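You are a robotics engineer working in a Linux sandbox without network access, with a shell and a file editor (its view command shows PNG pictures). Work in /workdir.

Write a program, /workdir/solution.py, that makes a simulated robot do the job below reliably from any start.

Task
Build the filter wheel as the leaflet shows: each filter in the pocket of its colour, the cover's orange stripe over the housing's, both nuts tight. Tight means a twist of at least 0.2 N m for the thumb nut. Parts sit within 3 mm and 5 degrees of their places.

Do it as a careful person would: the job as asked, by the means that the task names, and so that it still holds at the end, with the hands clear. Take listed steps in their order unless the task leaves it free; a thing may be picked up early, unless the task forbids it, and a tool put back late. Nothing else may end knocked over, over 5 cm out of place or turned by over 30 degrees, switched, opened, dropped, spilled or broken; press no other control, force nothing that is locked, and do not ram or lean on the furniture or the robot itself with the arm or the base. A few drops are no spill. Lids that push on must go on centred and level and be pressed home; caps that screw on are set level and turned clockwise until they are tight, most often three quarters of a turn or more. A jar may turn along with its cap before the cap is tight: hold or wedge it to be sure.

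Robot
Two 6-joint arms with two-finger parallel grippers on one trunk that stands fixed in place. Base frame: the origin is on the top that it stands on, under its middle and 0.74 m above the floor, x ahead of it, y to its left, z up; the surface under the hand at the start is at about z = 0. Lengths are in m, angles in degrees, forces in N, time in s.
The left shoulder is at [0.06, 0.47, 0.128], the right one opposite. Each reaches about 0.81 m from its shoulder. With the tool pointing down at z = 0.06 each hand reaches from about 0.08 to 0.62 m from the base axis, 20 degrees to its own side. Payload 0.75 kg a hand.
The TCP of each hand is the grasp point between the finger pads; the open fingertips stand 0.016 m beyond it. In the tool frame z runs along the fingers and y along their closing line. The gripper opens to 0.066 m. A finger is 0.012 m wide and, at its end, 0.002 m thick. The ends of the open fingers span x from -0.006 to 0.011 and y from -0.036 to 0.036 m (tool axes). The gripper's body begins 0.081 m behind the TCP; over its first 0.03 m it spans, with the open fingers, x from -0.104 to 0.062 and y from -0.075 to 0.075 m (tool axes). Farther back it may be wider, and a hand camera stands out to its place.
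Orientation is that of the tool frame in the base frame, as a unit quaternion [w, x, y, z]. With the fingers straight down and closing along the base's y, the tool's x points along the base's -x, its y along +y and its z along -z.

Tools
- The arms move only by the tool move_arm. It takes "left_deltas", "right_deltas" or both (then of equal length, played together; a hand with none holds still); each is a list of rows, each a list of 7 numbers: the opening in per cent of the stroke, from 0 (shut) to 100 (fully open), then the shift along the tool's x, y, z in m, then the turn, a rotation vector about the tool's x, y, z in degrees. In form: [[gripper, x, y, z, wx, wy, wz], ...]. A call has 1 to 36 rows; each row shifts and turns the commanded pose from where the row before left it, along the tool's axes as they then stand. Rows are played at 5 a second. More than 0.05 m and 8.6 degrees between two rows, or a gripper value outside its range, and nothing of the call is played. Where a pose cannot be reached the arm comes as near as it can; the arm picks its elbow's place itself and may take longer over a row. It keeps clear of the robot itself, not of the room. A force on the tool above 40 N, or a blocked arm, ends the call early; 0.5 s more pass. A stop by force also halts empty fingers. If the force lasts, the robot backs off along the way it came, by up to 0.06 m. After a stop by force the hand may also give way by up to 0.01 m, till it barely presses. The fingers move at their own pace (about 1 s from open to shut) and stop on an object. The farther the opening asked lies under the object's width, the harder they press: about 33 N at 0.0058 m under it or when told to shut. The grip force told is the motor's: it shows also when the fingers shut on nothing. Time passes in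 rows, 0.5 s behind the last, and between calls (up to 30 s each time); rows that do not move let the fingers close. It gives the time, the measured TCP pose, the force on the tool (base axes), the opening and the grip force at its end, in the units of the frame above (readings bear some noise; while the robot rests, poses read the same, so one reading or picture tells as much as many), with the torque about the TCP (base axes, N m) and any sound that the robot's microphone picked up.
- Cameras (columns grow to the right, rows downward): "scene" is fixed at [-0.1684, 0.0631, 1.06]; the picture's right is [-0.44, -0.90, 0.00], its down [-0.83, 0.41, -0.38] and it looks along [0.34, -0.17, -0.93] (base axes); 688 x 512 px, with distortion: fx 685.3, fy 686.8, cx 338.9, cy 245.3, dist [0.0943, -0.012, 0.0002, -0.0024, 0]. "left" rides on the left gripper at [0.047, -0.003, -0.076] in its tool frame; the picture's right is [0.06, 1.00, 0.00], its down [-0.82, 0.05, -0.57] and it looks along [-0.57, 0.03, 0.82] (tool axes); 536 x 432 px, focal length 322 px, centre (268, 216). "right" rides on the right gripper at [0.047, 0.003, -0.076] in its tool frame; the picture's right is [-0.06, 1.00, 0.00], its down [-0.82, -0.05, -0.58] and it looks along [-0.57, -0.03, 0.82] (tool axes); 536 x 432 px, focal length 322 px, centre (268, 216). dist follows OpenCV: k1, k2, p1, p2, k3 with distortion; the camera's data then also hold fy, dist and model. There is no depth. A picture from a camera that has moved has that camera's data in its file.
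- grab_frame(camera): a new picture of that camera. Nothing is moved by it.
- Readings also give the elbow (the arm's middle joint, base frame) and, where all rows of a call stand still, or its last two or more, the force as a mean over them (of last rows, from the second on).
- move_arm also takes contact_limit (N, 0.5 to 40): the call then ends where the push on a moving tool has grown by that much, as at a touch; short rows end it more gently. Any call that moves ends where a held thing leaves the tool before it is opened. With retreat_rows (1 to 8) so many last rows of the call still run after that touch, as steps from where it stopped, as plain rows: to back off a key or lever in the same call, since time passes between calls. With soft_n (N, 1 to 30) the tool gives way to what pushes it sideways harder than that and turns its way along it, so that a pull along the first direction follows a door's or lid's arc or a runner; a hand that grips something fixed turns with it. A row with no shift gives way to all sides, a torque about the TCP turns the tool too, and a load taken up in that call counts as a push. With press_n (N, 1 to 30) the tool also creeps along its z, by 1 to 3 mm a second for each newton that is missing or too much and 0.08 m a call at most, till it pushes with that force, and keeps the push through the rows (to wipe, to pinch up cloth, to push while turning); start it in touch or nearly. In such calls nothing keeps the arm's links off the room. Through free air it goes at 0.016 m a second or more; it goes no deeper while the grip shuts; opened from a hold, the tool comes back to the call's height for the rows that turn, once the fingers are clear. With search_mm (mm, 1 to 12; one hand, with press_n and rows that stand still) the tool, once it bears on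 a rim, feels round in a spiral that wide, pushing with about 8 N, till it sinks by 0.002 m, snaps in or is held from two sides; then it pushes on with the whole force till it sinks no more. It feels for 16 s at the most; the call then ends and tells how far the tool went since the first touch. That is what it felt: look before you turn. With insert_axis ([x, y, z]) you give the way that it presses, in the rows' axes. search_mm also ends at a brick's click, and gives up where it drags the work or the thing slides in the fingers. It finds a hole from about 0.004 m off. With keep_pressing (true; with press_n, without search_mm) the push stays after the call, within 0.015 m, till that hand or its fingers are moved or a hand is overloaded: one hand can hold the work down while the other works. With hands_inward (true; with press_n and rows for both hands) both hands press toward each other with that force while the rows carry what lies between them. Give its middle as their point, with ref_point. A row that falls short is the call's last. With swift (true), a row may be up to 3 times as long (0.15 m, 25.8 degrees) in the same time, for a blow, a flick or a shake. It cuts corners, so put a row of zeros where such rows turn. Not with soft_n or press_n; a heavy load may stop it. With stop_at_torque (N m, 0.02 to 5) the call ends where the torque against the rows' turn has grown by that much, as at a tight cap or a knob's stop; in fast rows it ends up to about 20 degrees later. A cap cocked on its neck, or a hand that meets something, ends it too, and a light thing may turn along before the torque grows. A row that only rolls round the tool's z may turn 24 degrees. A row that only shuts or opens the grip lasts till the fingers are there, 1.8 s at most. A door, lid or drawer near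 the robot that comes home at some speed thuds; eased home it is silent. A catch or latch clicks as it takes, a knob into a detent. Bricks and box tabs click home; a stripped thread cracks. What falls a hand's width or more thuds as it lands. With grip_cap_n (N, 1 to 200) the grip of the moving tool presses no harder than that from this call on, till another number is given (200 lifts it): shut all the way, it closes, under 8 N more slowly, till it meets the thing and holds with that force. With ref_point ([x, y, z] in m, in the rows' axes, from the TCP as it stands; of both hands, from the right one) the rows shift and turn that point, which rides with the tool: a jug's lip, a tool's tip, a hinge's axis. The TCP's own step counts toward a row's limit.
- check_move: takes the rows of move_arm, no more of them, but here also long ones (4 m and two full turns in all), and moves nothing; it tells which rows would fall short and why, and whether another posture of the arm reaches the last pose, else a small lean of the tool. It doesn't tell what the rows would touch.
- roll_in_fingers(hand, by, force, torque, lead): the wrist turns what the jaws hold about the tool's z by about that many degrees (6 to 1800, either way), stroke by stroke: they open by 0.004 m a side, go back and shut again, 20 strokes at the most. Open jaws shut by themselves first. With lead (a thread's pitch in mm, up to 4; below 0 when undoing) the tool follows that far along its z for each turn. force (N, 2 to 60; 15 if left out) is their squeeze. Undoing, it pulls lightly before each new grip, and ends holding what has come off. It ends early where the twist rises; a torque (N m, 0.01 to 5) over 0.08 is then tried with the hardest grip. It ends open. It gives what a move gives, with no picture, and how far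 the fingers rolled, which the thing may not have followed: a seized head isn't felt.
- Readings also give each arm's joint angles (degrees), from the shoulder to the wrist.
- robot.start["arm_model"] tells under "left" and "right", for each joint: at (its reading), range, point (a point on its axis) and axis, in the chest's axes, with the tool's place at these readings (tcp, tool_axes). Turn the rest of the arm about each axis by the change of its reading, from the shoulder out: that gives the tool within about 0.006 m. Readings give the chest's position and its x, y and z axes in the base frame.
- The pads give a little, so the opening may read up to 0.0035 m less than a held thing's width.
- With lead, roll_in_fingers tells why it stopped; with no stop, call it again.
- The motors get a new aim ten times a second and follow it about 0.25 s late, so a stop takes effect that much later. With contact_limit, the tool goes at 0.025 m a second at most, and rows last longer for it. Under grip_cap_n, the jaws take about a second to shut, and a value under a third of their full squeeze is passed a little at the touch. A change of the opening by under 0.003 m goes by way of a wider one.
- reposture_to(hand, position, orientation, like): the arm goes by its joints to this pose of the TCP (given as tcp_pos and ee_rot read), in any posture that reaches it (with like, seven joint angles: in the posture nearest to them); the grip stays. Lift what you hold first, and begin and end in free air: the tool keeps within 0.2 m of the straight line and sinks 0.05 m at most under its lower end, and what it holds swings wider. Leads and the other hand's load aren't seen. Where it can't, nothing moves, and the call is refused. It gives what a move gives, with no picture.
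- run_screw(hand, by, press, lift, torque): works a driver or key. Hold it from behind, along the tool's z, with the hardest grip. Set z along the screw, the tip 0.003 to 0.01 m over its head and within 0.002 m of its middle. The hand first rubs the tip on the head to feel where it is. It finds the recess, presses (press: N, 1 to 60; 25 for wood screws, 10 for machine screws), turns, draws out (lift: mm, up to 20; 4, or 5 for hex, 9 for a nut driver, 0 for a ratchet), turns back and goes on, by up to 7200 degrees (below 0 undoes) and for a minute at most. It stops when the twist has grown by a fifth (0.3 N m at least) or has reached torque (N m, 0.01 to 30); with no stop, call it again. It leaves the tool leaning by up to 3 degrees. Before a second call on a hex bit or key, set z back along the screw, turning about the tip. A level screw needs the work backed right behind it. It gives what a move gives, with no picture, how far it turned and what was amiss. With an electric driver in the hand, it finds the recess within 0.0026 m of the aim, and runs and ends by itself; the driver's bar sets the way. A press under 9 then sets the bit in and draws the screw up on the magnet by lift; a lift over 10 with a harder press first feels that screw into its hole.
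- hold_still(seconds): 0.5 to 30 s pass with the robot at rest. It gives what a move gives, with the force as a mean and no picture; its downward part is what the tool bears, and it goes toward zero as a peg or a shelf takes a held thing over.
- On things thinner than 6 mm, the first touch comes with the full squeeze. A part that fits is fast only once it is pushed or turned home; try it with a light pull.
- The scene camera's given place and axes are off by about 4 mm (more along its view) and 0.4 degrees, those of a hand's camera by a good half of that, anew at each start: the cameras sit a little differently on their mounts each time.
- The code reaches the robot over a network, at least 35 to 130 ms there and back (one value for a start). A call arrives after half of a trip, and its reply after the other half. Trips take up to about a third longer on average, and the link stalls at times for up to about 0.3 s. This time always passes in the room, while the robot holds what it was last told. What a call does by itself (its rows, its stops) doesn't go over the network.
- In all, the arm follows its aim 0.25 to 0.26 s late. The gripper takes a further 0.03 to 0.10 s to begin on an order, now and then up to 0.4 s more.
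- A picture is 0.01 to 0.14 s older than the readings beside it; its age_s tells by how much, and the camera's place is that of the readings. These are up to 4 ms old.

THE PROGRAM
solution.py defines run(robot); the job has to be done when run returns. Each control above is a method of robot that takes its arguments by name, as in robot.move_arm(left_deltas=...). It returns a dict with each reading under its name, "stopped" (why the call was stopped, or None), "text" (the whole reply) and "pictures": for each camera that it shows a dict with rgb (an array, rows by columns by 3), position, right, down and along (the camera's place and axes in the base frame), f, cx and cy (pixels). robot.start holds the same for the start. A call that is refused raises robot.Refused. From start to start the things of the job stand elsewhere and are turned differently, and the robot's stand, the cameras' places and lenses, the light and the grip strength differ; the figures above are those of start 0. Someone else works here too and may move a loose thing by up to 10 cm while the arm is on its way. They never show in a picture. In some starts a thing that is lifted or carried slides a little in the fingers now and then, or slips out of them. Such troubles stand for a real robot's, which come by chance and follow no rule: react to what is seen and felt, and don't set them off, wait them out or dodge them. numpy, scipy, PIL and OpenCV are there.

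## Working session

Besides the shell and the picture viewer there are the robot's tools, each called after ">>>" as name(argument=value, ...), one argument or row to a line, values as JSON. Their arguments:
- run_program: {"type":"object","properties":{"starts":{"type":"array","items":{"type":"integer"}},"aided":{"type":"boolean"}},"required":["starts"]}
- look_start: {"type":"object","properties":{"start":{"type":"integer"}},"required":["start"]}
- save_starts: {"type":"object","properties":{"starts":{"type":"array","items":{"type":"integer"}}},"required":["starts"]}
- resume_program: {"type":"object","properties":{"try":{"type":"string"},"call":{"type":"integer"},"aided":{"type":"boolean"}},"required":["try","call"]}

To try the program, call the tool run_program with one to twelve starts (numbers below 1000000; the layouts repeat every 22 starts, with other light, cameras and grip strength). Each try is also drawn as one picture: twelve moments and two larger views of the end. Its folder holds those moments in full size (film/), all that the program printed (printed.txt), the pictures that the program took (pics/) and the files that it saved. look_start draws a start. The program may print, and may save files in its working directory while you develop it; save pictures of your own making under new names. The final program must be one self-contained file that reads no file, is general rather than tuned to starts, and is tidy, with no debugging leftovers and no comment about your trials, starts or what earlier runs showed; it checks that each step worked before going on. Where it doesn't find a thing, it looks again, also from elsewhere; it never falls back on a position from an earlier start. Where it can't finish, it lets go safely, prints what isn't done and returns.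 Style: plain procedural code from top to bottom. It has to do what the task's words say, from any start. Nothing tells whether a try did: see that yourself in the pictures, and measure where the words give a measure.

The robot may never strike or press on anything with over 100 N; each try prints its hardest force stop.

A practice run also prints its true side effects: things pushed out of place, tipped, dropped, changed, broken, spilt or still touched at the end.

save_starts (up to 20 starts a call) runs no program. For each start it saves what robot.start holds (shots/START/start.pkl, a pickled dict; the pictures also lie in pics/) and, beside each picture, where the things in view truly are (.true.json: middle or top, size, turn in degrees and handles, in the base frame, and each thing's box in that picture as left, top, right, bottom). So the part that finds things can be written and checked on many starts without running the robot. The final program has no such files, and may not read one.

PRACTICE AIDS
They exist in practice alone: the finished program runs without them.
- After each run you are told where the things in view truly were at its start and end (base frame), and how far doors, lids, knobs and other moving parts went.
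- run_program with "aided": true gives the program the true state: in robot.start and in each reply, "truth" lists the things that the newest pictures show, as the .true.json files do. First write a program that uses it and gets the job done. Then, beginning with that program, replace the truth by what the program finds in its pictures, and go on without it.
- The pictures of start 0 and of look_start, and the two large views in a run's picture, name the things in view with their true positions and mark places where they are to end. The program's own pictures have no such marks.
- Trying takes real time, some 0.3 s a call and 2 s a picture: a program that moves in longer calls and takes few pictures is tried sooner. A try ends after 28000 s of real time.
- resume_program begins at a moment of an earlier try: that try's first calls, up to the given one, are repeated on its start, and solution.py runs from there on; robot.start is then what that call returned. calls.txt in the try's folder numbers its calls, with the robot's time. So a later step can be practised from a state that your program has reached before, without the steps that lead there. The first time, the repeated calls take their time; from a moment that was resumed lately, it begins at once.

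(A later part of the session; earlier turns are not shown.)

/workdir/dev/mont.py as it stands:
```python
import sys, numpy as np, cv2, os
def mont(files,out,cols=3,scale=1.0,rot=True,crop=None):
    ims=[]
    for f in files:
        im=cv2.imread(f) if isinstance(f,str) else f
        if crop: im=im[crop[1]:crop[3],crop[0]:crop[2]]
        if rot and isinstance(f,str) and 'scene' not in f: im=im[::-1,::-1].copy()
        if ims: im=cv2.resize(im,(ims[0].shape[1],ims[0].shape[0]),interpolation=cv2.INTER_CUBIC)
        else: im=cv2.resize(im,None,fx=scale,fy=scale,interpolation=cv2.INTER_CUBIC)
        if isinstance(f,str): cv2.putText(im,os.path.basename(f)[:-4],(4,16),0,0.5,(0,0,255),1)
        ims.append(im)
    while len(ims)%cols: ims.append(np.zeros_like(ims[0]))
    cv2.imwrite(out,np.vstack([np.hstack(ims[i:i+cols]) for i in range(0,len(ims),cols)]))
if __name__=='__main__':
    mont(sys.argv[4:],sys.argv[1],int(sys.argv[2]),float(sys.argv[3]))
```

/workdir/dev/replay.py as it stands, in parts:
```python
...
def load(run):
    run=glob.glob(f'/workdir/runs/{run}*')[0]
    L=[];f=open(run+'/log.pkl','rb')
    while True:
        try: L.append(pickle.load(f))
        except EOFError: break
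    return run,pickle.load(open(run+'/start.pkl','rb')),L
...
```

>>> run_program(
  starts=[1100,1101,1102,1103,1104,1105,1106,1107,1108,1109,1110],
  aided=true,
)

```text
start 1100: the program ran to its end; ended at 62 s after 27 calls; force stops 0; side effects: none; picture: runs/015_start1100/film.png
truly, at the start (base frame, m): filter disc middle [0.29, 0.213, 0.012], turned -83.0 degrees; red filter middle [0.338, -0.103, 0.009], turned 142.0 degrees; yellow filter middle [0.156, -0.155, 0.009], turned 135.0 degrees; green filter middle [0.092, 0.298, 0.009], turned -122.0 degrees; purple filter middle [0.087, 0.173, 0.009], turned 139.0 degrees; clear cover middle [0.263, -0.341, 0.011], turned 157.0 degrees; thumb nut middle [0.015, 0.09, 0.008], turned -22.0 degrees; thumb nut middle [0.144, 0.183, 0.008], turned -180.0 degrees; leaflet middle [0.523, -0.057, 0.133], turned -85.0 degrees
truly, at the end (base frame, m): filter disc middle [0.29, 0.213, 0.012], turned -83.0 degrees; red filter middle [0.338, -0.103, 0.009], turned 142.0 degrees; yellow filter middle [0.156, -0.155, 0.009], turned 135.0 degrees; green filter middle [0.092, 0.298, 0.009], turned -122.0 degrees; purple filter middle [0.087, 0.173, 0.009], turned 139.0 degrees; clear cover middle [0.263, -0.341, 0.011], turned 157.0 degrees; thumb nut middle [0.015, 0.09, 0.008], turned -22.0 degrees; thumb nut middle [0.144, 0.183, 0.008], turned -180.0 degrees; leaflet middle [0.523, -0.057, 0.133], turned -85.0 degrees
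calls 27 clock 61.8 cpu 1.5

start 1101: the program ran to its end; ended at 60 s after 27 calls; force stops 0; side effects: none; picture: runs/015_start1101/film.png
truly, at the start (base frame, m): filter disc middle [0.32, 0.191, 0.012], turned -100.0 degrees; red filter middle [0.127, -0.357, 0.009], turned -92.0 degrees; yellow filter middle [0.32, -0.442, 0.009], turned -1.0 degrees; green filter middle [0.246, 0.323, 0.009], turned -158.0 degrees; blue filter middle [0.162, -0.207, 0.009], turned -87.0 degrees; purple filter middle [0.036, 0.191, 0.009], turned 64.0 degrees; clear cover middle [0.326, -0.265, 0.011], turned 6.0 degrees; thumb nut middle [0.168, 0.005, 0.008], turned 16.0 degrees; thumb nut middle [0.186, 0.053, 0.008], turned -4.0 degrees; leaflet middle [0.607, -0.013, 0.133], turned -78.0 degrees
truly, at the end (base frame, m): filter disc middle [0.32, 0.191, 0.012], turned -100.0 degrees; red filter middle [0.127, -0.357, 0.009], turned -92.0 degrees; yellow filter middle [0.32, -0.442, 0.009], turned -1.0 degrees; green filter middle [0.246, 0.323, 0.009], turned -158.0 degrees; blue filter middle [0.162, -0.207, 0.009], turned -87.0 degrees; purple filter middle [0.036, 0.191, 0.009], turned 64.0 degrees; clear cover middle [0.326, -0.265, 0.011], turned 6.0 degrees; thumb nut middle [0.168, 0.005, 0.008], turned 16.0 degrees; thumb nut middle [0.186, 0.053, 0.008], turned -4.0 degrees
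calls 27 clock 59.8 cpu 1.5

start 1102: the program ran to its end; ended at 61 s after 27 calls; force stops 0; side effects: none; picture: runs/015_start1102/film.png
truly, at the start (base frame, m): filter disc middle [0.481, 0.321, 0.012], turned -55.0 degrees; red filter middle [0.098, -0.32, 0.009], turned -16.0 degrees; yellow filter middle [0.218, -0.135, 0.009], turned 32.0 degrees; green filter middle [0.252, 0.182, 0.009], turned -66.0 degrees; blue filter middle [0.232, -0.384, 0.009], turned -111.0 degrees; purple filter middle [0.39, 0.196, 0.009], turned -29.0 degrees; clear cover middle [0.366, -0.224, 0.011], turned -163.0 degrees; thumb nut middle [0.141, 0.132, 0.008], turned 17.0 degrees; thumb nut middle [0.334, 0.199, 0.008], turned 66.0 degrees; leaflet middle [0.629, -0.038, 0.133], turned -97.0 degrees
truly, at the end (base frame, m): filter disc middle [0.481, 0.321, 0.012], turned -55.0 degrees; red filter middle [0.098, -0.32, 0.009], turned -16.0 degrees; yellow filter middle [0.218, -0.135, 0.009], turned 32.0 degrees; green filter middle [0.252, 0.182, 0.009], turned -66.0 degrees; blue filter middle [0.232, -0.384, 0.009], turned -111.0 degrees; purple filter middle [0.39, 0.196, 0.009], turned -29.0 degrees; clear cover middle [0.366, -0.224, 0.011], turned -163.0 degrees; thumb nut middle [0.141, 0.132, 0.008], turned 17.0 degrees; thumb nut middle [0.334, 0.199, 0.008], turned 66.0 degrees
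calls 27 clock 61.1 cpu 1.5

start 1103: the program ran to its end; ended at 61 s after 27 calls; force stops 0; side effects: none; picture: runs/015_start1103/film.png
truly, at the start (base frame, m): filter disc middle [0.287, 0.159, 0.012], turned 73.0 degrees; red filter middle [0.089, -0.326, 0.009], turned 20.0 degrees; yellow filter middle [0.306, -0.196, 0.009], turned -100.0 degrees; green filter middle [0.199, 0.356, 0.009], turned -124.0 degrees; blue filter middle [0.12, -0.109, 0.009], turned 159.0 degrees; purple filter middle [0.065, 0.141, 0.009], turned -178.0 degrees; clear cover middle [0.342, -0.356, 0.011], turned -92.0 degrees; thumb nut middle [0.085, 0.047, 0.008], turned -108.0 degrees; thumb nut middle [0.224, 0.286, 0.008], turned 111.0 degrees; leaflet middle [0.571, -0.048, 0.133], turned -92.0 degrees
truly, at the end (base frame, m): filter disc middle [0.287, 0.159, 0.012], turned 73.0 degrees; red filter middle [0.089, -0.326, 0.009], turned 20.0 degrees; yellow filter middle [0.306, -0.196, 0.009], turned -100.0 degrees; green filter middle [0.199, 0.356, 0.009], turned -124.0 degrees; blue filter middle [0.12, -0.109, 0.009], turned 159.0 degrees; purple filter middle [0.065, 0.141, 0.009], turned -178.0 degrees; clear cover middle [0.342, -0.356, 0.011], turned -92.0 degrees; thumb nut middle [0.085, 0.047, 0.008], turned -108.0 degrees; thumb nut middle [0.224, 0.286, 0.008], turned 111.0 degrees
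calls 27 clock 61.2 cpu 1.5

start 1104: the program ran to its end; ended at 62 s after 27 calls; force stops 0; side effects: none; picture: runs/015_start1104/film.png
truly, at the start (base frame, m): filter disc middle [0.215, 0.21, 0.012], turned -46.0 degrees; red filter middle [0.336, 0.243, 0.009], turned -86.0 degrees; yellow filter middle [0.104, 0.037, 0.009], turned 18.0 degrees; green filter middle [0.205, 0.417, 0.009], turned -114.0 degrees; blue filter middle [0.182, -0.16, 0.009], turned 119.0 degrees; purple filter middle [0.247, 0.355, 0.009], turned 43.0 degrees; clear cover middle [0.37, -0.203, 0.011], turned -91.0 degrees; thumb nut middle [0.379, 0.36, 0.008], turned 115.0 degrees; thumb nut middle [0.421, 0.29, 0.008], turned 138.0 degrees; leaflet middle [0.621, 0.154, 0.133], turned -105.0 degrees
truly, at the end (base frame, m): filter disc middle [0.215, 0.21, 0.012], turned -46.0 degrees; red filter middle [0.336, 0.243, 0.009], turned -86.0 degrees; yellow filter middle [0.104, 0.037, 0.009], turned 18.0 degrees; green filter middle [0.205, 0.417, 0.009], turned -114.0 degrees; blue filter middle [0.182, -0.16, 0.009], turned 119.0 degrees; purple filter middle [0.247, 0.355, 0.009], turned 43.0 degrees; clear cover middle [0.37, -0.203, 0.011], turned -91.0 degrees; thumb nut middle [0.379, 0.36, 0.008], turned 115.0 degrees; thumb nut middle [0.421, 0.29, 0.008], turned 138.0 degrees; leaflet middle [0.621, 0.154, 0.133], turned -105.0 degrees
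calls 27 clock 62.3 cpu 1.5

start 1105: the program ran to its end; ended at 59 s after 27 calls; force stops 0; side effects: none; picture: runs/015_start1105/film.png
truly, at the start (base frame, m): filter disc middle [0.379, 0.121, 0.012], turned 93.0 degrees; red filter middle [0.114, -0.155, 0.009], turned 72.0 degrees; yellow filter middle [0.111, -0.272, 0.009], turned 40.0 degrees; green filter middle [0.164, 0.207, 0.009], turned -53.0 degrees; blue filter middle [0.105, -0.353, 0.009], turned -117.0 degrees; purple filter middle [0.268, 0.243, 0.009], turned 36.0 degrees; clear cover middle [0.364, -0.356, 0.011], turned 95.0 degrees; thumb nut middle [0.166, 0.083, 0.008], turned 56.0 degrees; thumb nut middle [0.237, 0.18, 0.008], turned 87.0 degrees
truly, at the end (base frame, m): filter disc middle [0.379, 0.121, 0.012], turned 93.0 degrees; red filter middle [0.114, -0.155, 0.009], turned 72.0 degrees; yellow filter middle [0.111, -0.272, 0.009], turned 40.0 degrees; green filter middle [0.164, 0.207, 0.009], turned -53.0 degrees; blue filter middle [0.105, -0.353, 0.009], turned -117.0 degrees; purple filter middle [0.268, 0.243, 0.009], turned 36.0 degrees; clear cover middle [0.364, -0.356, 0.011], turned 95.0 degrees; thumb nut middle [0.166, 0.083, 0.008], turned 56.0 degrees; thumb nut middle [0.237, 0.18, 0.008], turned 87.0 degrees
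calls 27 clock 58.8 cpu 1.5

start 1106: the program ran to its end; ended at 61 s after 27 calls; force stops 0; side effects: none; picture: runs/015_start1106/film.png
truly, at the start (base frame, m): filter disc middle [0.342, 0.145, 0.012], turned 15.0 degrees; red filter middle [0.177, -0.364, 0.009], turned 162.0 degrees; yellow filter middle [0.093, -0.072, 0.009], turned -93.0 degrees; green filter middle [0.09, 0.2, 0.009], turned -19.0 degrees; blue filter middle [0.354, -0.145, 0.009], turned -93.0 degrees; purple filter middle [0.473, 0.259, 0.009], turned -63.0 degrees; clear cover middle [0.315, -0.316, 0.011], turned -163.0 degrees; thumb nut middle [0.155, 0.316, 0.008], turned -149.0 degrees; thumb nut middle [0.155, -0.066, 0.008], turned -156.0 degrees; leaflet middle [0.6, -0.069, 0.133], turned -90.0 degrees
truly, at the end (base frame, m): filter disc middle [0.342, 0.145, 0.012], turned 15.0 degrees; red filter middle [0.177, -0.364, 0.009], turned 162.0 degrees; yellow filter middle [0.093, -0.072, 0.009], turned -93.0 degrees; green filter middle [0.09, 0.2, 0.009], turned -19.0 degrees; blue filter middle [0.354, -0.145, 0.009], turned -93.0 degrees; purple filter middle [0.473, 0.259, 0.009], turned -63.0 degrees; clear cover middle [0.315, -0.316, 0.011], turned -163.0 degrees; thumb nut middle [0.155, 0.316, 0.008], turned -149.0 degrees; thumb nut middle [0.155, -0.066, 0.008], turned -156.0 degrees
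calls 27 clock 60.6 cpu 1.6

start 1107: the program ran to its end; ended at 61 s after 27 calls; force stops 0; side effects: none; picture: runs/015_start1107/film.png
truly, at the start (base frame, m): filter disc middle [0.416, 0.085, 0.012], turned -76.0 degrees; red filter middle [0.087, -0.301, 0.009], turned 5.0 degrees; yellow filter middle [0.159, -0.167, 0.009], turned -87.0 degrees; green filter middle [0.297, 0.205, 0.009], turned -154.0 degrees; blue filter middle [0.271, -0.421, 0.009], turned 0.0 degrees; purple filter middle [0.173, 0.373, 0.009], turned -141.0 degrees; clear cover middle [0.323, -0.201, 0.011], turned -67.0 degrees; thumb nut middle [0.167, 0.031, 0.008], turned -110.0 degrees; thumb nut middle [0.387, 0.272, 0.008], turned 44.0 degrees; leaflet middle [0.625, -0.026, 0.133], turned -87.0 degrees
truly, at the end (base frame, m): filter disc middle [0.416, 0.085, 0.012], turned -76.0 degrees; red filter middle [0.087, -0.301, 0.009], turned 5.0 degrees; yellow filter middle [0.159, -0.167, 0.009], turned -87.0 degrees; green filter middle [0.297, 0.205, 0.009], turned -154.0 degrees; blue filter middle [0.271, -0.421, 0.009], turned 0.0 degrees; purple filter middle [0.173, 0.373, 0.009], turned -141.0 degrees; clear cover middle [0.323, -0.201, 0.011], turned -67.0 degrees; thumb nut middle [0.167, 0.031, 0.008], turned -110.0 degrees; thumb nut middle [0.387, 0.272, 0.008], turned 44.0 degrees
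calls 27 clock 60.8 cpu 1.5

start 1108: the program ran to its end; ended at 61 s after 27 calls; force stops 0; side effects: none; picture: runs/015_start1108/film.png
truly, at the start (base frame, m): filter disc middle [0.3, 0.182, 0.012], turned -122.0 degrees; red filter middle [0.236, -0.342, 0.009], turned -40.0 degrees; yellow filter middle [0.055, -0.175, 0.009], turned -117.0 degrees; green filter middle [0.02, 0.099, 0.009], turned -169.0 degrees; blue filter middle [0.277, -0.272, 0.009], turned 140.0 degrees; purple filter middle [0.416, 0.007, 0.009], turned 156.0 degrees; clear cover middle [0.401, -0.192, 0.011], turned 0.0 degrees; thumb nut middle [0.082, 0.018, 0.008], turned -149.0 degrees; thumb nut middle [0.327, 0.309, 0.008], turned -37.0 degrees; leaflet middle [0.619, 0.066, 0.133], turned -93.0 degrees
truly, at the end (base frame, m): filter disc middle [0.3, 0.182, 0.012], turned -122.0 degrees; red filter middle [0.236, -0.342, 0.009], turned -40.0 degrees; yellow filter middle [0.055, -0.175, 0.009], turned -117.0 degrees; green filter middle [0.02, 0.099, 0.009], turned -169.0 degrees; blue filter middle [0.277, -0.272, 0.009], turned 140.0 degrees; purple filter middle [0.416, 0.007, 0.009], turned 156.0 degrees; clear cover middle [0.401, -0.192, 0.011], turned 0.0 degrees; thumb nut middle [0.082, 0.018, 0.008], turned -149.0 degrees; thumb nut middle [0.327, 0.309, 0.008], turned -37.0 degrees
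calls 27 clock 60.9 cpu 1.4

start 1109: the program ran to its end; ended at 61 s after 27 calls; force stops 0; side effects: none; picture: runs/015_start1109/film.png
truly, at the start (base frame, m): filter disc middle [0.334, 0.16, 0.012], turned -162.0 degrees; red filter middle [0.188, -0.427, 0.009], turned -179.0 degrees; yellow filter middle [0.134, -0.363, 0.009], turned 51.0 degrees; green filter middle [0.195, 0.214, 0.009], turned -163.0 degrees; blue filter middle [0.064, -0.186, 0.009], turned -83.0 degrees; purple filter middle [0.224, 0.28, 0.009], turned 24.0 degrees; clear cover middle [0.323, -0.226, 0.011], turned -29.0 degrees; thumb nut middle [0.334, 0.321, 0.008], turned -26.0 degrees; thumb nut middle [0.278, 0.287, 0.008], turned -177.0 degrees; leaflet middle [0.613, -0.043, 0.133], turned -83.0 degrees
truly, at the end (base frame, m): filter disc middle [0.334, 0.16, 0.012], turned -162.0 degrees; red filter middle [0.188, -0.427, 0.009], turned -179.0 degrees; yellow filter middle [0.134, -0.363, 0.009], turned 51.0 degrees; green filter middle [0.195, 0.214, 0.009], turned -163.0 degrees; blue filter middle [0.064, -0.186, 0.009], turned -83.0 degrees; purple filter middle [0.224, 0.28, 0.009], turned 24.0 degrees; clear cover middle [0.323, -0.226, 0.011], turned -29.0 degrees; thumb nut middle [0.334, 0.321, 0.008], turned -26.0 degrees; thumb nut middle [0.278, 0.287, 0.008], turned -177.0 degrees
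calls 27 clock 61.4 cpu 1.5

start 1110: the program ran to its end; ended at 58 s after 27 calls; force stops 0; side effects: none; picture: runs/015_start1110/film.png
truly, at the start (base frame, m): filter disc middle [0.363, 0.11, 0.012], turned -155.0 degrees; red filter middle [0.381, -0.057, 0.009], turned -102.0 degrees; yellow filter middle [0.174, -0.169, 0.009], turned 12.0 degrees; green filter middle [0.25, 0.339, 0.009], turned 107.0 degrees; blue filter middle [0.105, -0.29, 0.009], turned -155.0 degrees; purple filter middle [0.21, 0.23, 0.009], turned -26.0 degrees; clear cover middle [0.339, -0.367, 0.011], turned -41.0 degrees; thumb nut middle [0.225, 0.117, 0.008], turned 154.0 degrees; thumb nut middle [0.132, 0.009, 0.008], turned 153.0 degrees
truly, at the end (base frame, m): filter disc middle [0.363, 0.11, 0.012], turned -155.0 degrees; red filter middle [0.381, -0.057, 0.009], turned -102.0 degrees; yellow filter middle [0.174, -0.169, 0.009], turned 12.0 degrees; green filter middle [0.25, 0.339, 0.009], turned 107.0 degrees; blue filter middle [0.105, -0.29, 0.009], turned -155.0 degrees; purple filter middle [0.21, 0.23, 0.009], turned -26.0 degrees; clear cover middle [0.339, -0.367, 0.011], turned -41.0 degrees; thumb nut middle [0.225, 0.117, 0.008], turned 154.0 degrees; thumb nut middle [0.132, 0.009, 0.008], turned 153.0 degrees
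calls 27 clock 57.6 cpu 1.5
```

```bash
cd /workdir; cat runs/015_start110[0-3]/trace.txt | grep -v '^\[.*\] True$' | cut -c1-220; ls runs/015_start1100/pics | head -30; python dev/mont.py view/a.png 4 0.85 $(ls runs/015_start1100/pics/*.png | tail -11)
```

```text
[3]   fit find_mount n=98 share=0.98 at [ 0.39 -5.78 87.46] yaw=-87.0 tilt=34.9 moved [ 1.67  0.04 -1.05] [ 0.14 -0.13  0.45] sd [0.03 0.03 0.07]
[3] True [-0.68  0.94  1.83  0.    0.01 -0.  ]
[4]   fit find_mount n=92 share=0.92 at [-2.28 -7.78 92.72] yaw=-92.7 tilt=34.9 moved [ 0.4  -2.01  4.41] [-0.17 -0.07 -0.05] sd [0.03 0.03 0.08]
[4] True [ 2.31  2.86 -3.43  0.   -0.   -0.  ]
[3]   fit find_mount n=93 share=0.94 at [-2.59 -4.21 82.75] yaw=-87.2 tilt=34.9 moved [ 2.9  -3.01 -5.8 ] [ 0.06 -0.15  0.11] sd [0.03 0.03 0.06]
[3] True [ 2.68 -0.6   6.52  0.    0.   -0.  ]
[4]   fit find_mount n=98 share=0.98 at [ 1.65 -5.   85.47] yaw=-92.8 tilt=35.0 moved [ 2.05  2.03 -3.12] [-0.01 -0.01 -0.08] sd [0.03 0.03 0.07]
[4] True [-1.83 -0.01  3.8   0.   -0.    0.  ]
[3]   fit find_mount n=98 share=0.98 at [-0.86 -4.78 93.25] yaw=-87.3 tilt=35.0 moved [-2.54 -0.97  3.13] [ 0.21 -0.    0.15] sd [0.03 0.03 0.08]
[3] True [ 0.7  -0.25 -3.98 -0.    0.   -0.  ]
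[4]   fit find_mount n=100 share=1.00 at [-0.24 -3.52 91.76] yaw=-93.0 tilt=35.0 moved [-2.65 -0.14  1.18] [-0.2   0.04 -0.42] sd [0.03 0.03 0.07]
[4] True [ 0.61 -1.57 -2.49 -0.   -0.01  0.  ]
[3]   fit find_mount n=93 share=0.93 at [ 2.04 -3.1  90.77] yaw=-87.2 tilt=35.0 moved [-2.33  1.92  0.14] [ 0.16 -0.04  0.14] sd [0.03 0.03 0.07]
[3] True [-2.13 -1.86 -1.5   0.    0.   -0.  ]
[4]   fit find_mount n=92 share=0.92 at [ 1.91 -5.11 92.8 ] yaw=-92.7 tilt=34.8 moved [-2.08  2.04  2.95] [-0.18 -0.17 -0.09] sd [0.04 0.03 0.09]
[4] True [-1.83  0.35 -3.53  0.   -0.   -0.  ]
000_left.json
000_left.png
000_right.json
000_right.png
000_scene.json
000_scene.png
004_left.json
004_left.png
005_right.json
005_right.png
006_scene.json
006_scene.png
008_left.json
008_left.png
011_left.json
011_left.png
015_left.json
015_left.png
017_left.json
017_left.png
022_right.json
022_right.png
025_right.json
025_right.png
029_right.json
029_right.png
031_right.json
031_right.png
```

View /workdir/view/a.png

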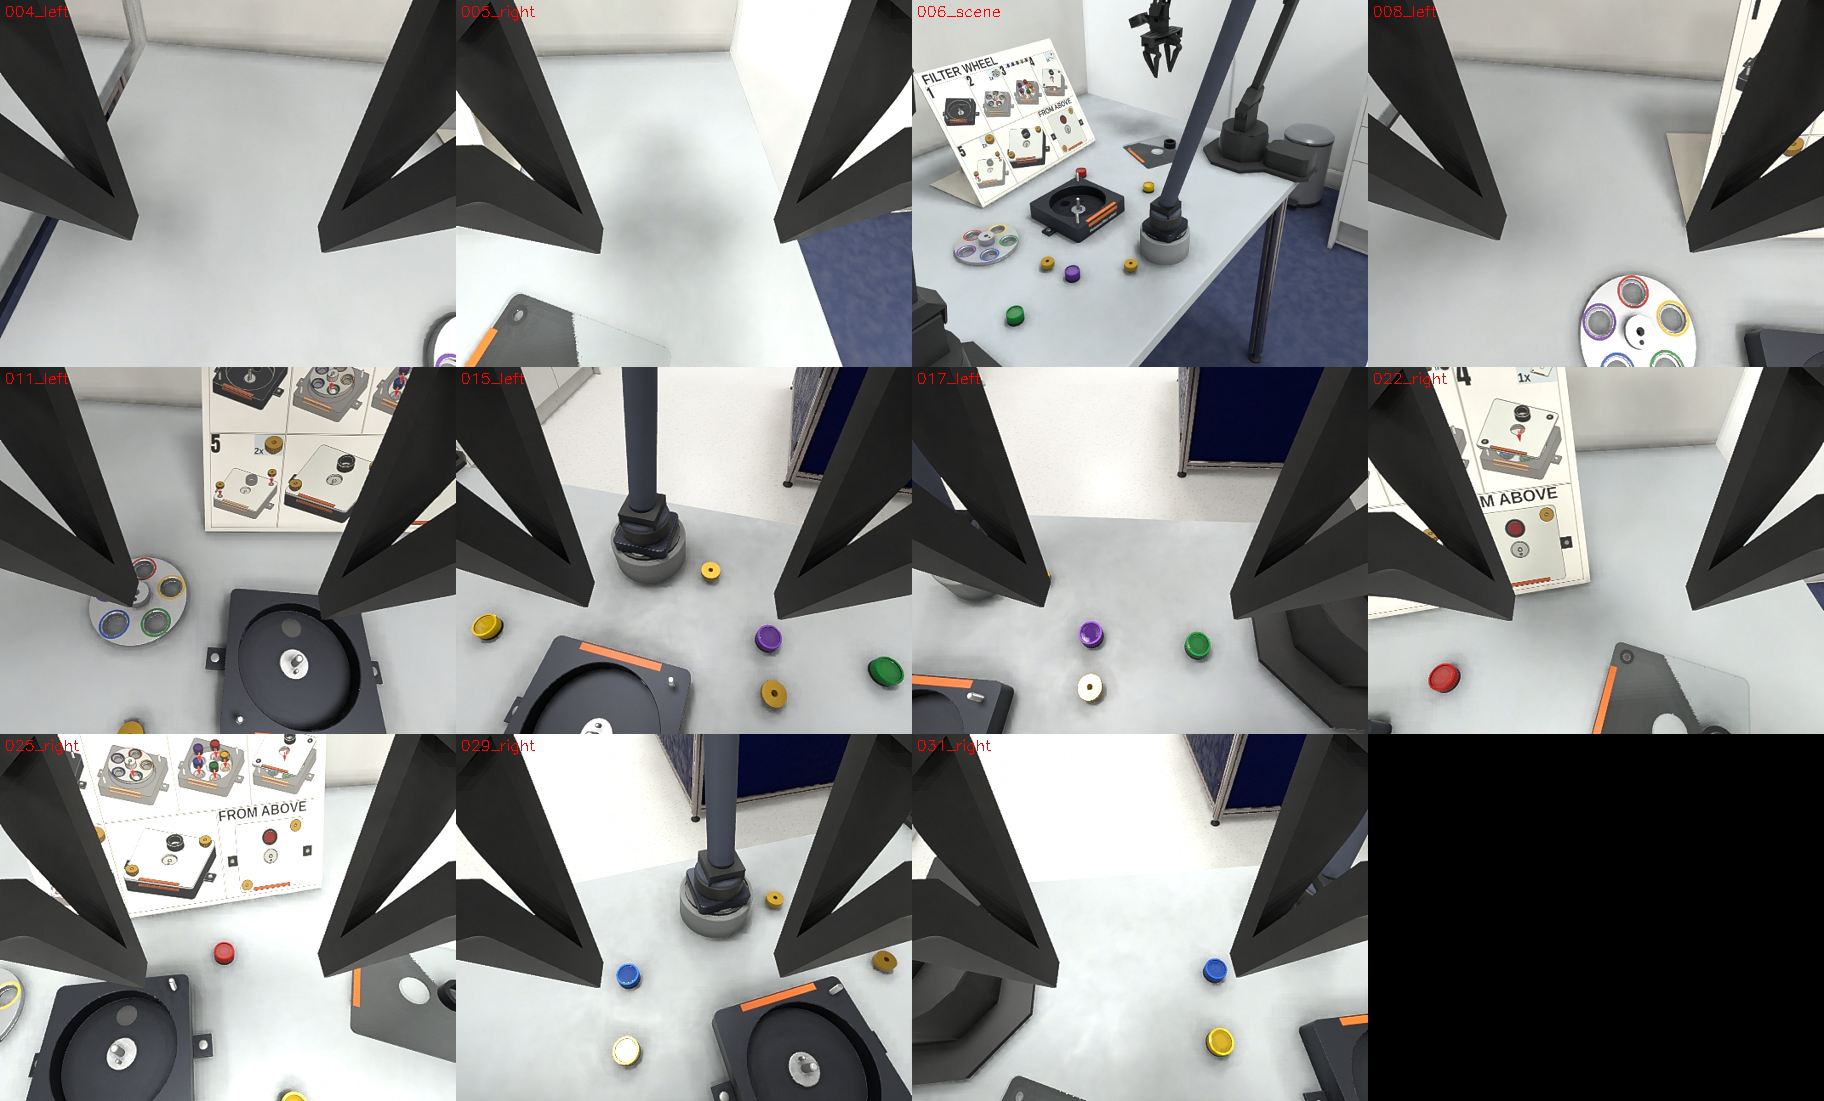

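```bash
cd /workdir; python dev/mont.py view/a.png 4 0.7 runs/015_start11*/pics/006_scene.png; for d in runs/015_start11*; do python -c "
import json;j=json.load(open('$d/pics/006_scene.json'));print({k:j[k] for k in j if k in ('position','along','f','width','height')})"; done
```

```text
{'position': [-0.4101, 0.6029, 0.5439], 'along': [0.5456, -0.6926, -0.4719], 'f': 658.9}
{'position': [-0.0472, -0.2656, 1.0299], 'along': [0.2846, 0.1206, -0.951], 'f': 548.2}
{'position': [-0.0454, 0.386, 1.3512], 'along': [0.2333, -0.3052, -0.9233], 'f': 701.6}
{'position': [-0.1432, 0.1248, 1.0787], 'along': [0.3609, -0.1755, -0.9159], 'f': 701.6}
{'position': [0.0803, 0.1746, 1.0883], 'along': [0.1477, -0.0664, -0.9868], 'f': 530.6}
{'position': [-0.0914, 0.1336, 1.145], 'along': [0.3423, -0.1636, -0.9252], 'f': 521.8}
{'position': [-0.2684, 0.1447, 1.3727], 'along': [0.3625, -0.1397, -0.9215], 'f': 701.6}
{'position': [-0.1483, 0.2794, 1.3597], 'along': [0.2495, -0.2652, -0.9313], 'f': 701.6}
{'position': [-0.0215, 0.0012, 1.0783], 'along': [0.1804, -0.011, -0.9835], 'f': 503.0}
{'position': [-0.1428, -0.0572, 1.035], 'along': [0.3312, -0.0578, -0.9418], 'f': 534.8}Traceback (most recent call last):
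  File "<string>", line 2, in <module>
    import json;j=json.load(open('runs/015_start1110/pics/006_scene.json'));print({k:j[k] for k in j if k in ('position','along','f','width','height')})
                            ~~~~^^^^^^^^^^^^^^^^^^^^^^^^^^^^^^^^^^^^^^^^^^
FileNotFoundError: [Errno 2] No such file or directory: 'runs/015_start1110/pics/006_scene.json'
```

View /workdir/view/a.png

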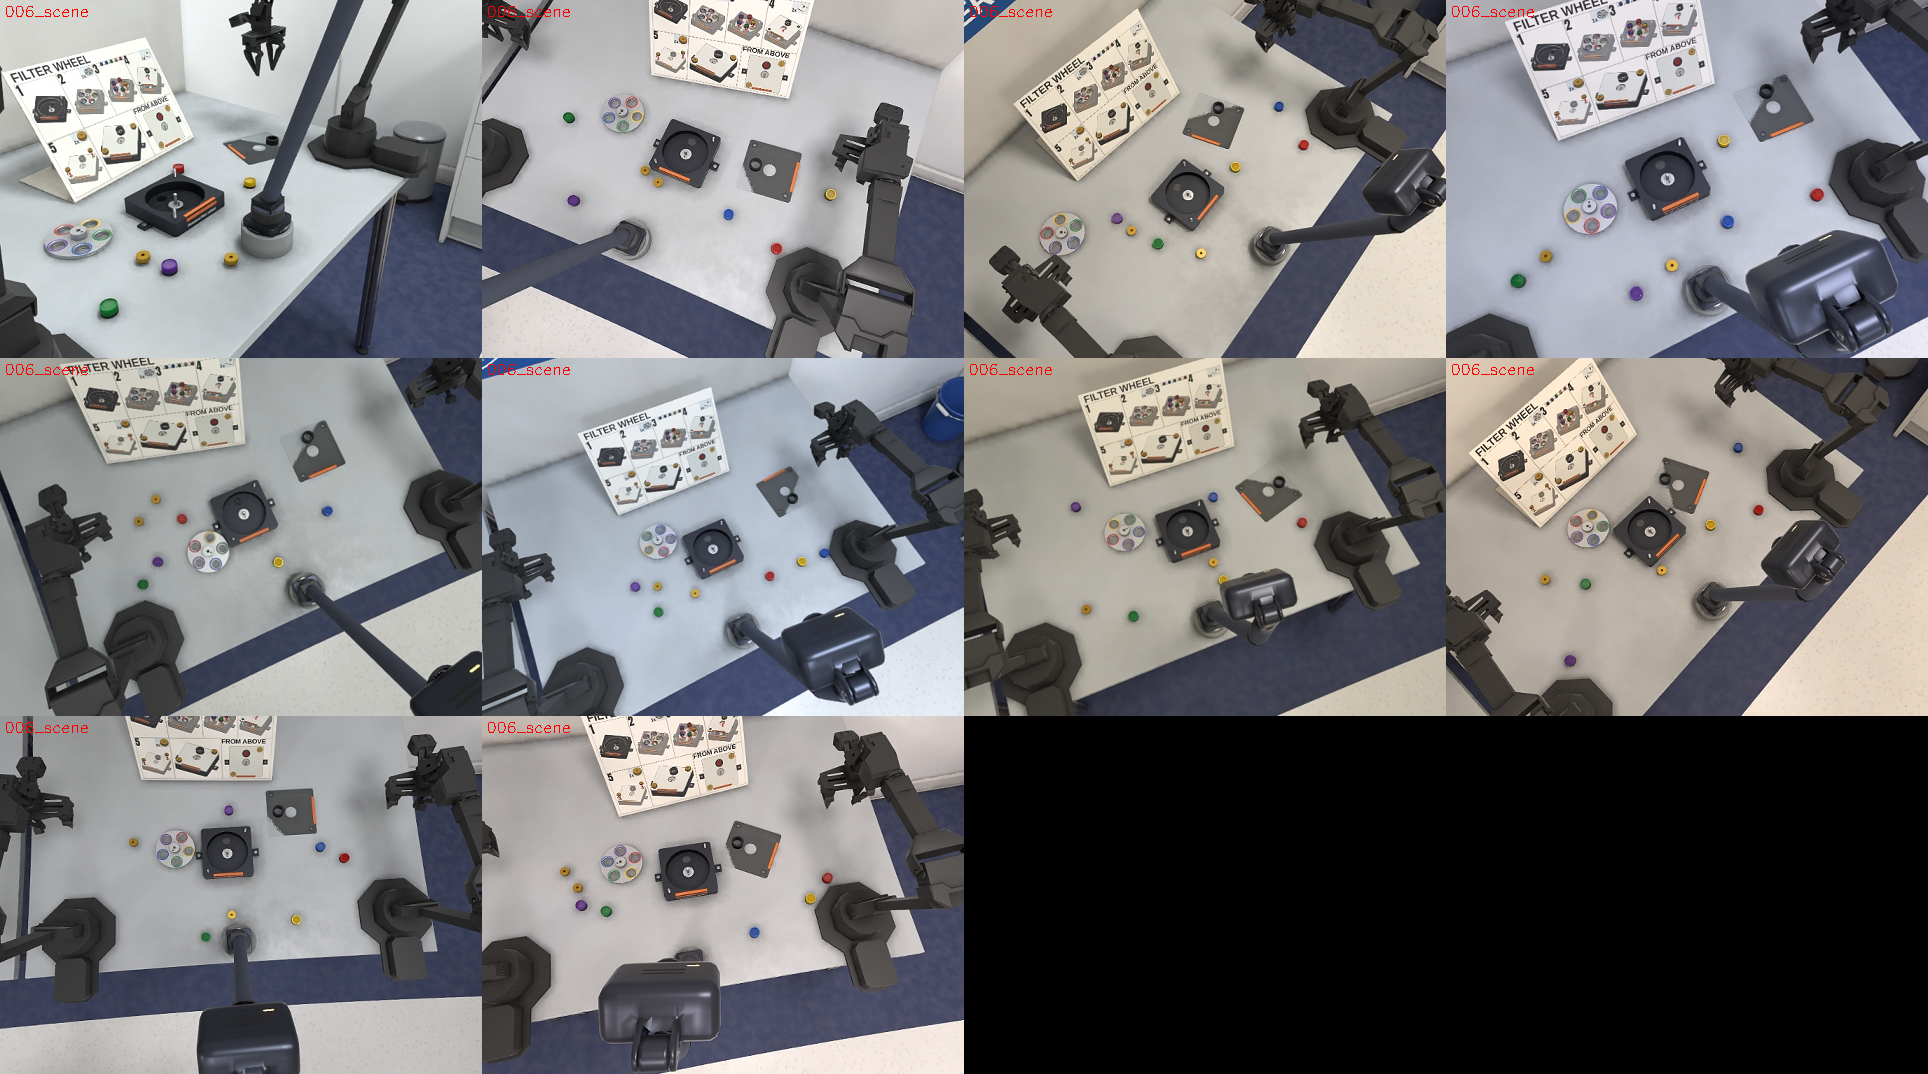

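>>> run_program(
  starts=[1111,1112,1113,1114,1115,1116,1117,1118,1119,1120,1121],
  aided=true,
)

```text
start 1111: the program ran to its end; ended at 60 s after 27 calls; force stops 0; side effects: none; picture: runs/016_start1111/film.png
truly, at the start (base frame, m): filter disc middle [0.339, 0.166, 0.012], turned -142.0 degrees; red filter middle [0.036, -0.254, 0.009], turned 27.0 degrees; yellow filter middle [0.127, -0.28, 0.009], turned 19.0 degrees; blue filter middle [0.031, -0.197, 0.009], turned -18.0 degrees; purple filter middle [0.202, 0.271, 0.009], turned -106.0 degrees; clear cover middle [0.306, -0.317, 0.011], turned 54.0 degrees; thumb nut middle [0.064, 0.172, 0.008], turned 87.0 degrees; thumb nut middle [0.096, 0.252, 0.008], turned -103.0 degrees; leaflet middle [0.555, -0.056, 0.133], turned -94.0 degrees
truly, at the end (base frame, m): filter disc middle [0.339, 0.166, 0.012], turned -142.0 degrees; red filter middle [0.036, -0.254, 0.009], turned 27.0 degrees; yellow filter middle [0.127, -0.28, 0.009], turned 19.0 degrees; green filter middle [0.344, 0.365, 0.009], turned 71.0 degrees; blue filter middle [0.031, -0.197, 0.009], turned -18.0 degrees; purple filter middle [0.202, 0.271, 0.009], turned -106.0 degrees; clear cover middle [0.306, -0.317, 0.011], turned 54.0 degrees; thumb nut middle [0.064, 0.172, 0.008], turned 87.0 degrees; thumb nut middle [0.096, 0.252, 0.008], turned -103.0 degrees
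calls 27 clock 59.6 cpu 1.4

start 1112: the program ran to its end; ended at 60 s after 27 calls; force stops 0; side effects: none; picture: runs/016_start1112/film.png
truly, at the start (base frame, m): filter disc middle [0.331, 0.17, 0.012], turned -76.0 degrees; red filter middle [0.149, -0.154, 0.009], turned 7.0 degrees; yellow filter middle [0.15, -0.332, 0.009], turned -167.0 degrees; green filter middle [0.402, 0.293, 0.009], turned -15.0 degrees; blue filter middle [0.097, -0.102, 0.009], turned -172.0 degrees; purple filter middle [0.179, 0.21, 0.009], turned 67.0 degrees; clear cover middle [0.318, -0.199, 0.011], turned -171.0 degrees; thumb nut middle [0.076, 0.26, 0.008], turned -14.0 degrees; thumb nut middle [0.162, 0.298, 0.008], turned 34.0 degrees; leaflet middle [0.569, -0.058, 0.133], turned -105.0 degrees
truly, at the end (base frame, m): filter disc middle [0.331, 0.17, 0.012], turned -76.0 degrees; red filter middle [0.149, -0.154, 0.009], turned 7.0 degrees; yellow filter middle [0.15, -0.332, 0.009], turned -167.0 degrees; green filter middle [0.402, 0.293, 0.009], turned -15.0 degrees; blue filter middle [0.097, -0.102, 0.009], turned -172.0 degrees; purple filter middle [0.179, 0.21, 0.009], turned 67.0 degrees; clear cover middle [0.318, -0.199, 0.011], turned -171.0 degrees; thumb nut middle [0.076, 0.26, 0.008], turned -14.0 degrees; thumb nut middle [0.162, 0.298, 0.008], turned 34.0 degrees
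calls 27 clock 60.1 cpu 1.4

start 1113: the program ran to its end; ended at 61 s after 27 calls; force stops 0; side effects: none; picture: runs/016_start1113/film.png
truly, at the start (base frame, m): filter disc middle [0.289, 0.195, 0.012], turned 55.0 degrees; red filter middle [0.285, -0.335, 0.009], turned -85.0 degrees; yellow filter middle [0.111, -0.204, 0.009], turned 58.0 degrees; green filter middle [0.398, 0.33, 0.009], turned -126.0 degrees; blue filter middle [0.094, -0.107, 0.009], turned 121.0 degrees; purple filter middle [0.245, -0.213, 0.009], turned 146.0 degrees; clear cover middle [0.368, -0.176, 0.011], turned -1.0 degrees; thumb nut middle [0.08, 0.181, 0.008], turned 25.0 degrees; thumb nut middle [0.162, 0.255, 0.008], turned -160.0 degrees; leaflet middle [0.579, 0.006, 0.133], turned -95.0 degrees
truly, at the end (base frame, m): filter disc middle [0.289, 0.195, 0.012], turned 55.0 degrees; red filter middle [0.285, -0.335, 0.009], turned -85.0 degrees; yellow filter middle [0.111, -0.204, 0.009], turned 58.0 degrees; green filter middle [0.398, 0.33, 0.009], turned -126.0 degrees; blue filter middle [0.094, -0.107, 0.009], turned 121.0 degrees; purple filter middle [0.245, -0.213, 0.009], turned 146.0 degrees; clear cover middle [0.368, -0.176, 0.011], turned -1.0 degrees; thumb nut middle [0.08, 0.181, 0.008], turned 25.0 degrees; thumb nut middle [0.162, 0.255, 0.008], turned -160.0 degrees
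calls 27 clock 60.5 cpu 1.4

start 1114: the program ran to its end; ended at 58 s after 27 calls; force stops 0; side effects: none; picture: runs/016_start1114/film.png
truly, at the start (base frame, m): filter disc middle [0.224, 0.22, 0.012], turned -173.0 degrees; red filter middle [0.219, -0.368, 0.009], turned -112.0 degrees; yellow filter middle [0.103, -0.34, 0.009], turned 154.0 degrees; green filter middle [0.073, 0.216, 0.009], turned 73.0 degrees; blue filter middle [0.198, -0.298, 0.009], turned -23.0 degrees; purple filter middle [0.375, 0.247, 0.009], turned -160.0 degrees; clear cover middle [0.336, -0.229, 0.011], turned 6.0 degrees; thumb nut middle [0.113, 0.071, 0.008], turned -17.0 degrees; thumb nut middle [0.046, 0.147, 0.008], turned 42.0 degrees; leaflet middle [0.567, 0.115, 0.133], turned -100.0 degrees
truly, at the end (base frame, m): filter disc middle [0.224, 0.22, 0.012], turned -173.0 degrees; red filter middle [0.219, -0.368, 0.009], turned -112.0 degrees; yellow filter middle [0.103, -0.34, 0.009], turned 154.0 degrees; green filter middle [0.073, 0.216, 0.009], turned 73.0 degrees; blue filter middle [0.198, -0.298, 0.009], turned -23.0 degrees; purple filter middle [0.375, 0.247, 0.009], turned -160.0 degrees; clear cover middle [0.336, -0.229, 0.011], turned 6.0 degrees; thumb nut middle [0.113, 0.071, 0.008], turned -17.0 degrees; thumb nut middle [0.046, 0.147, 0.008], turned 42.0 degrees; leaflet middle [0.567, 0.115, 0.133], turned -100.0 degrees
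calls 27 clock 58.4 cpu 1.3

start 1115: the program ran to its end; ended at 61 s after 27 calls; force stops 0; side effects: none; picture: runs/016_start1115/film.png
truly, at the start (base frame, m): filter disc middle [0.34, 0.188, 0.012], turned 112.0 degrees; red filter middle [0.107, -0.27, 0.009], turned -3.0 degrees; yellow filter middle [0.226, -0.147, 0.009], turned -90.0 degrees; green filter middle [0.178, 0.181, 0.009], turned -97.0 degrees; blue filter middle [0.172, -0.295, 0.009], turned 154.0 degrees; purple filter middle [0.123, 0.262, 0.009], turned 9.0 degrees; clear cover middle [0.374, -0.26, 0.011], turned 165.0 degrees; thumb nut middle [0.105, -0.009, 0.008], turned 130.0 degrees; thumb nut middle [0.109, 0.068, 0.008], turned -154.0 degrees; leaflet middle [0.619, 0.061, 0.133], turned -88.0 degrees
truly, at the end (base frame, m): filter disc middle [0.34, 0.188, 0.012], turned 112.0 degrees; red filter middle [0.107, -0.27, 0.009], turned -3.0 degrees; yellow filter middle [0.226, -0.147, 0.009], turned -90.0 degrees; green filter middle [0.178, 0.181, 0.009], turned -97.0 degrees; blue filter middle [0.172, -0.295, 0.009], turned 154.0 degrees; purple filter middle [0.123, 0.262, 0.009], turned 9.0 degrees; clear cover middle [0.374, -0.26, 0.011], turned 165.0 degrees; thumb nut middle [0.105, -0.009, 0.008], turned 130.0 degrees; thumb nut middle [0.109, 0.068, 0.008], turned -154.0 degrees
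calls 27 clock 61.0 cpu 1.5

start 1116: the program ran to its end; ended at 61 s after 27 calls; force stops 0; side effects: none; picture: runs/016_start1116/film.png
truly, at the start (base frame, m): filter disc middle [0.104, 0.236, 0.012], turned -118.0 degrees; red filter middle [0.295, -0.198, 0.009], turned -103.0 degrees; yellow filter middle [0.176, -0.244, 0.009], turned -170.0 degrees; green filter middle [0.388, 0.144, 0.009], turned 41.0 degrees; blue filter middle [0.214, -0.147, 0.009], turned -103.0 degrees; purple filter middle [0.36, 0.375, 0.009], turned -11.0 degrees; clear cover middle [0.368, -0.371, 0.011], turned 136.0 degrees; thumb nut middle [0.274, 0.274, 0.008], turned 40.0 degrees; thumb nut middle [0.204, 0.404, 0.008], turned 108.0 degrees; leaflet middle [0.604, -0.013, 0.133], turned -108.0 degrees
truly, at the end (base frame, m): filter disc middle [0.104, 0.236, 0.012], turned -118.0 degrees; red filter middle [0.295, -0.198, 0.009], turned -103.0 degrees; yellow filter middle [0.176, -0.244, 0.009], turned -170.0 degrees; green filter middle [0.388, 0.144, 0.009], turned 41.0 degrees; blue filter middle [0.214, -0.147, 0.009], turned -103.0 degrees; purple filter middle [0.36, 0.375, 0.009], turned -11.0 degrees; clear cover middle [0.368, -0.371, 0.011], turned 136.0 degrees; thumb nut middle [0.274, 0.274, 0.008], turned 40.0 degrees; thumb nut middle [0.204, 0.404, 0.008], turned 108.0 degrees
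calls 27 clock 61.2 cpu 1.3

start 1117: the program ran to its end; ended at 60 s after 27 calls; force stops 0; side effects: none; picture: runs/016_start1117/film.png
truly, at the start (base frame, m): filter disc middle [0.26, 0.221, 0.012], turned -114.0 degrees; red filter middle [0.076, -0.167, 0.009], turned 17.0 degrees; yellow filter middle [0.267, -0.378, 0.009], turned 79.0 degrees; blue filter middle [0.179, -0.366, 0.009], turned 151.0 degrees; purple filter middle [-0.003, 0.2, 0.009], turned 171.0 degrees; clear cover middle [0.219, -0.18, 0.011], turned -27.0 degrees; thumb nut middle [0.343, 0.405, 0.008], turned -180.0 degrees; thumb nut middle [0.069, 0.185, 0.008], turned 141.0 degrees; leaflet middle [0.564, -0.061, 0.133], turned -72.0 degrees
truly, at the end (base frame, m): filter disc middle [0.26, 0.221, 0.012], turned -114.0 degrees; red filter middle [0.076, -0.167, 0.009], turned 17.0 degrees; yellow filter middle [0.267, -0.378, 0.009], turned 79.0 degrees; green filter middle [0.294, 0.361, 0.009], turned -14.0 degrees; blue filter middle [0.179, -0.366, 0.009], turned 151.0 degrees; purple filter middle [-0.003, 0.2, 0.009], turned 171.0 degrees; clear cover middle [0.219, -0.18, 0.011], turned -27.0 degrees; thumb nut middle [0.069, 0.185, 0.008], turned 141.0 degrees
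calls 27 clock 60.3 cpu 1.4

start 1118: the program ran to its end; ended at 62 s after 27 calls; force stops 0; side effects: none; picture: runs/016_start1118/film.png
truly, at the start (base frame, m): filter disc middle [0.312, 0.162, 0.012], turned 30.0 degrees; red filter middle [0.251, -0.37, 0.009], turned -131.0 degrees; yellow filter middle [0.33, -0.125, 0.009], turned -19.0 degrees; green filter middle [0.161, 0.226, 0.009], turned -155.0 degrees; blue filter middle [0.083, -0.058, 0.009], turned -19.0 degrees; purple filter middle [0.159, 0.137, 0.009], turned 83.0 degrees; clear cover middle [0.384, -0.318, 0.011], turned 13.0 degrees; thumb nut middle [0.303, 0.3, 0.008], turned 77.0 degrees; thumb nut middle [0.028, 0.121, 0.008], turned 59.0 degrees; leaflet middle [0.587, 0.016, 0.133], turned -90.0 degrees
truly, at the end (base frame, m): filter disc middle [0.312, 0.162, 0.012], turned 30.0 degrees; red filter middle [0.251, -0.37, 0.009], turned -131.0 degrees; yellow filter middle [0.33, -0.125, 0.009], turned -19.0 degrees; green filter middle [0.161, 0.226, 0.009], turned -155.0 degrees; blue filter middle [0.083, -0.058, 0.009], turned -19.0 degrees; purple filter middle [0.159, 0.137, 0.009], turned 83.0 degrees; clear cover middle [0.384, -0.318, 0.011], turned 13.0 degrees; thumb nut middle [0.303, 0.3, 0.008], turned 77.0 degrees; thumb nut middle [0.028, 0.121, 0.008], turned 59.0 degrees
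calls 27 clock 61.7 cpu 1.4

start 1119: the program ran to its end; ended at 63 s after 27 calls; force stops 0; side effects: none; picture: runs/016_start1119/film.png
truly, at the start (base frame, m): filter disc middle [0.318, 0.177, 0.012], turned -77.0 degrees; red filter middle [0.143, -0.096, 0.009], turned -15.0 degrees; yellow filter middle [0.136, -0.336, 0.009], turned 22.0 degrees; green filter middle [0.445, 0.265, 0.009], turned -90.0 degrees; blue filter middle [0.172, -0.18, 0.009], turned 41.0 degrees; purple filter middle [0.384, -0.031, 0.009], turned -116.0 degrees; clear cover middle [0.377, -0.234, 0.011], turned 105.0 degrees; thumb nut middle [0.058, 0.15, 0.008], turned 47.0 degrees; leaflet middle [0.629, -0.06, 0.133], turned -86.0 degrees
truly, at the end (base frame, m): filter disc middle [0.318, 0.177, 0.012], turned -77.0 degrees; red filter middle [0.143, -0.096, 0.009], turned -15.0 degrees; yellow filter middle [0.136, -0.336, 0.009], turned 22.0 degrees; green filter middle [0.445, 0.265, 0.009], turned -90.0 degrees; blue filter middle [0.172, -0.18, 0.009], turned 41.0 degrees; purple filter middle [0.384, -0.031, 0.009], turned -116.0 degrees; clear cover middle [0.377, -0.234, 0.011], turned 105.0 degrees; thumb nut middle [0.304, 0.331, 0.008], turned -69.0 degrees; thumb nut middle [0.058, 0.15, 0.008], turned 47.0 degrees
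calls 27 clock 62.7 cpu 1.5

start 1120: the program ran to its end; ended at 58 s after 27 calls; force stops 0; side effects: none; picture: runs/016_start1120/film.png
truly, at the start (base frame, m): filter disc middle [0.38, 0.135, 0.012], turned -18.0 degrees; red filter middle [0.121, -0.044, 0.009], turned 78.0 degrees; yellow filter middle [0.11, -0.338, 0.009], turned 57.0 degrees; green filter middle [0.229, 0.279, 0.009], turned -7.0 degrees; blue filter middle [0.035, -0.192, 0.009], turned -154.0 degrees; purple filter middle [0.243, 0.116, 0.009], turned 28.0 degrees; clear cover middle [0.37, -0.27, 0.011], turned -56.0 degrees; thumb nut middle [0.101, 0.064, 0.008], turned -79.0 degrees; thumb nut middle [0.171, 0.081, 0.008], turned 66.0 degrees
truly, at the end (base frame, m): filter disc middle [0.38, 0.135, 0.012], turned -18.0 degrees; red filter middle [0.121, -0.044, 0.009], turned 78.0 degrees; yellow filter middle [0.11, -0.338, 0.009], turned 57.0 degrees; green filter middle [0.229, 0.279, 0.009], turned -7.0 degrees; blue filter middle [0.035, -0.192, 0.009], turned -154.0 degrees; purple filter middle [0.243, 0.116, 0.009], turned 28.0 degrees; clear cover middle [0.37, -0.27, 0.011], turned -56.0 degrees; thumb nut middle [0.101, 0.064, 0.008], turned -79.0 degrees; thumb nut middle [0.171, 0.081, 0.008], turned 66.0 degrees
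calls 27 clock 57.8 cpu 1.4

start 1121: the program ran to its end; ended at 59 s after 27 calls; force stops 0; side effects: none; picture: runs/016_start1121/film.png
truly, at the start (base frame, m): filter disc middle [0.07, 0.219, 0.012], turned 63.0 degrees; red filter middle [0.291, -0.446, 0.009], turned 136.0 degrees; yellow filter middle [0.101, -0.182, 0.009], turned 162.0 degrees; green filter middle [0.238, 0.365, 0.009], turned 119.0 degrees; blue filter middle [0.193, -0.144, 0.009], turned -39.0 degrees; purple filter middle [0.418, 0.312, 0.009], turned 53.0 degrees; clear cover middle [0.361, -0.302, 0.011], turned 32.0 degrees; thumb nut middle [0.332, 0.093, 0.008], turned -20.0 degrees; thumb nut middle [0.285, 0.227, 0.008], turned 56.0 degrees; leaflet middle [0.622, 0.066, 0.133], turned -87.0 degrees
truly, at the end (base frame, m): filter disc middle [0.07, 0.219, 0.012], turned 63.0 degrees; red filter middle [0.291, -0.446, 0.009], turned 136.0 degrees; yellow filter middle [0.101, -0.182, 0.009], turned 162.0 degrees; green filter middle [0.238, 0.365, 0.009], turned 119.0 degrees; blue filter middle [0.193, -0.144, 0.009], turned -39.0 degrees; purple filter middle [0.418, 0.312, 0.009], turned 53.0 degrees; clear cover middle [0.361, -0.302, 0.011], turned 32.0 degrees; thumb nut middle [0.332, 0.093, 0.008], turned -20.0 degrees; thumb nut middle [0.285, 0.227, 0.008], turned 56.0 degrees
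calls 27 clock 59.2 cpu 1.4
```

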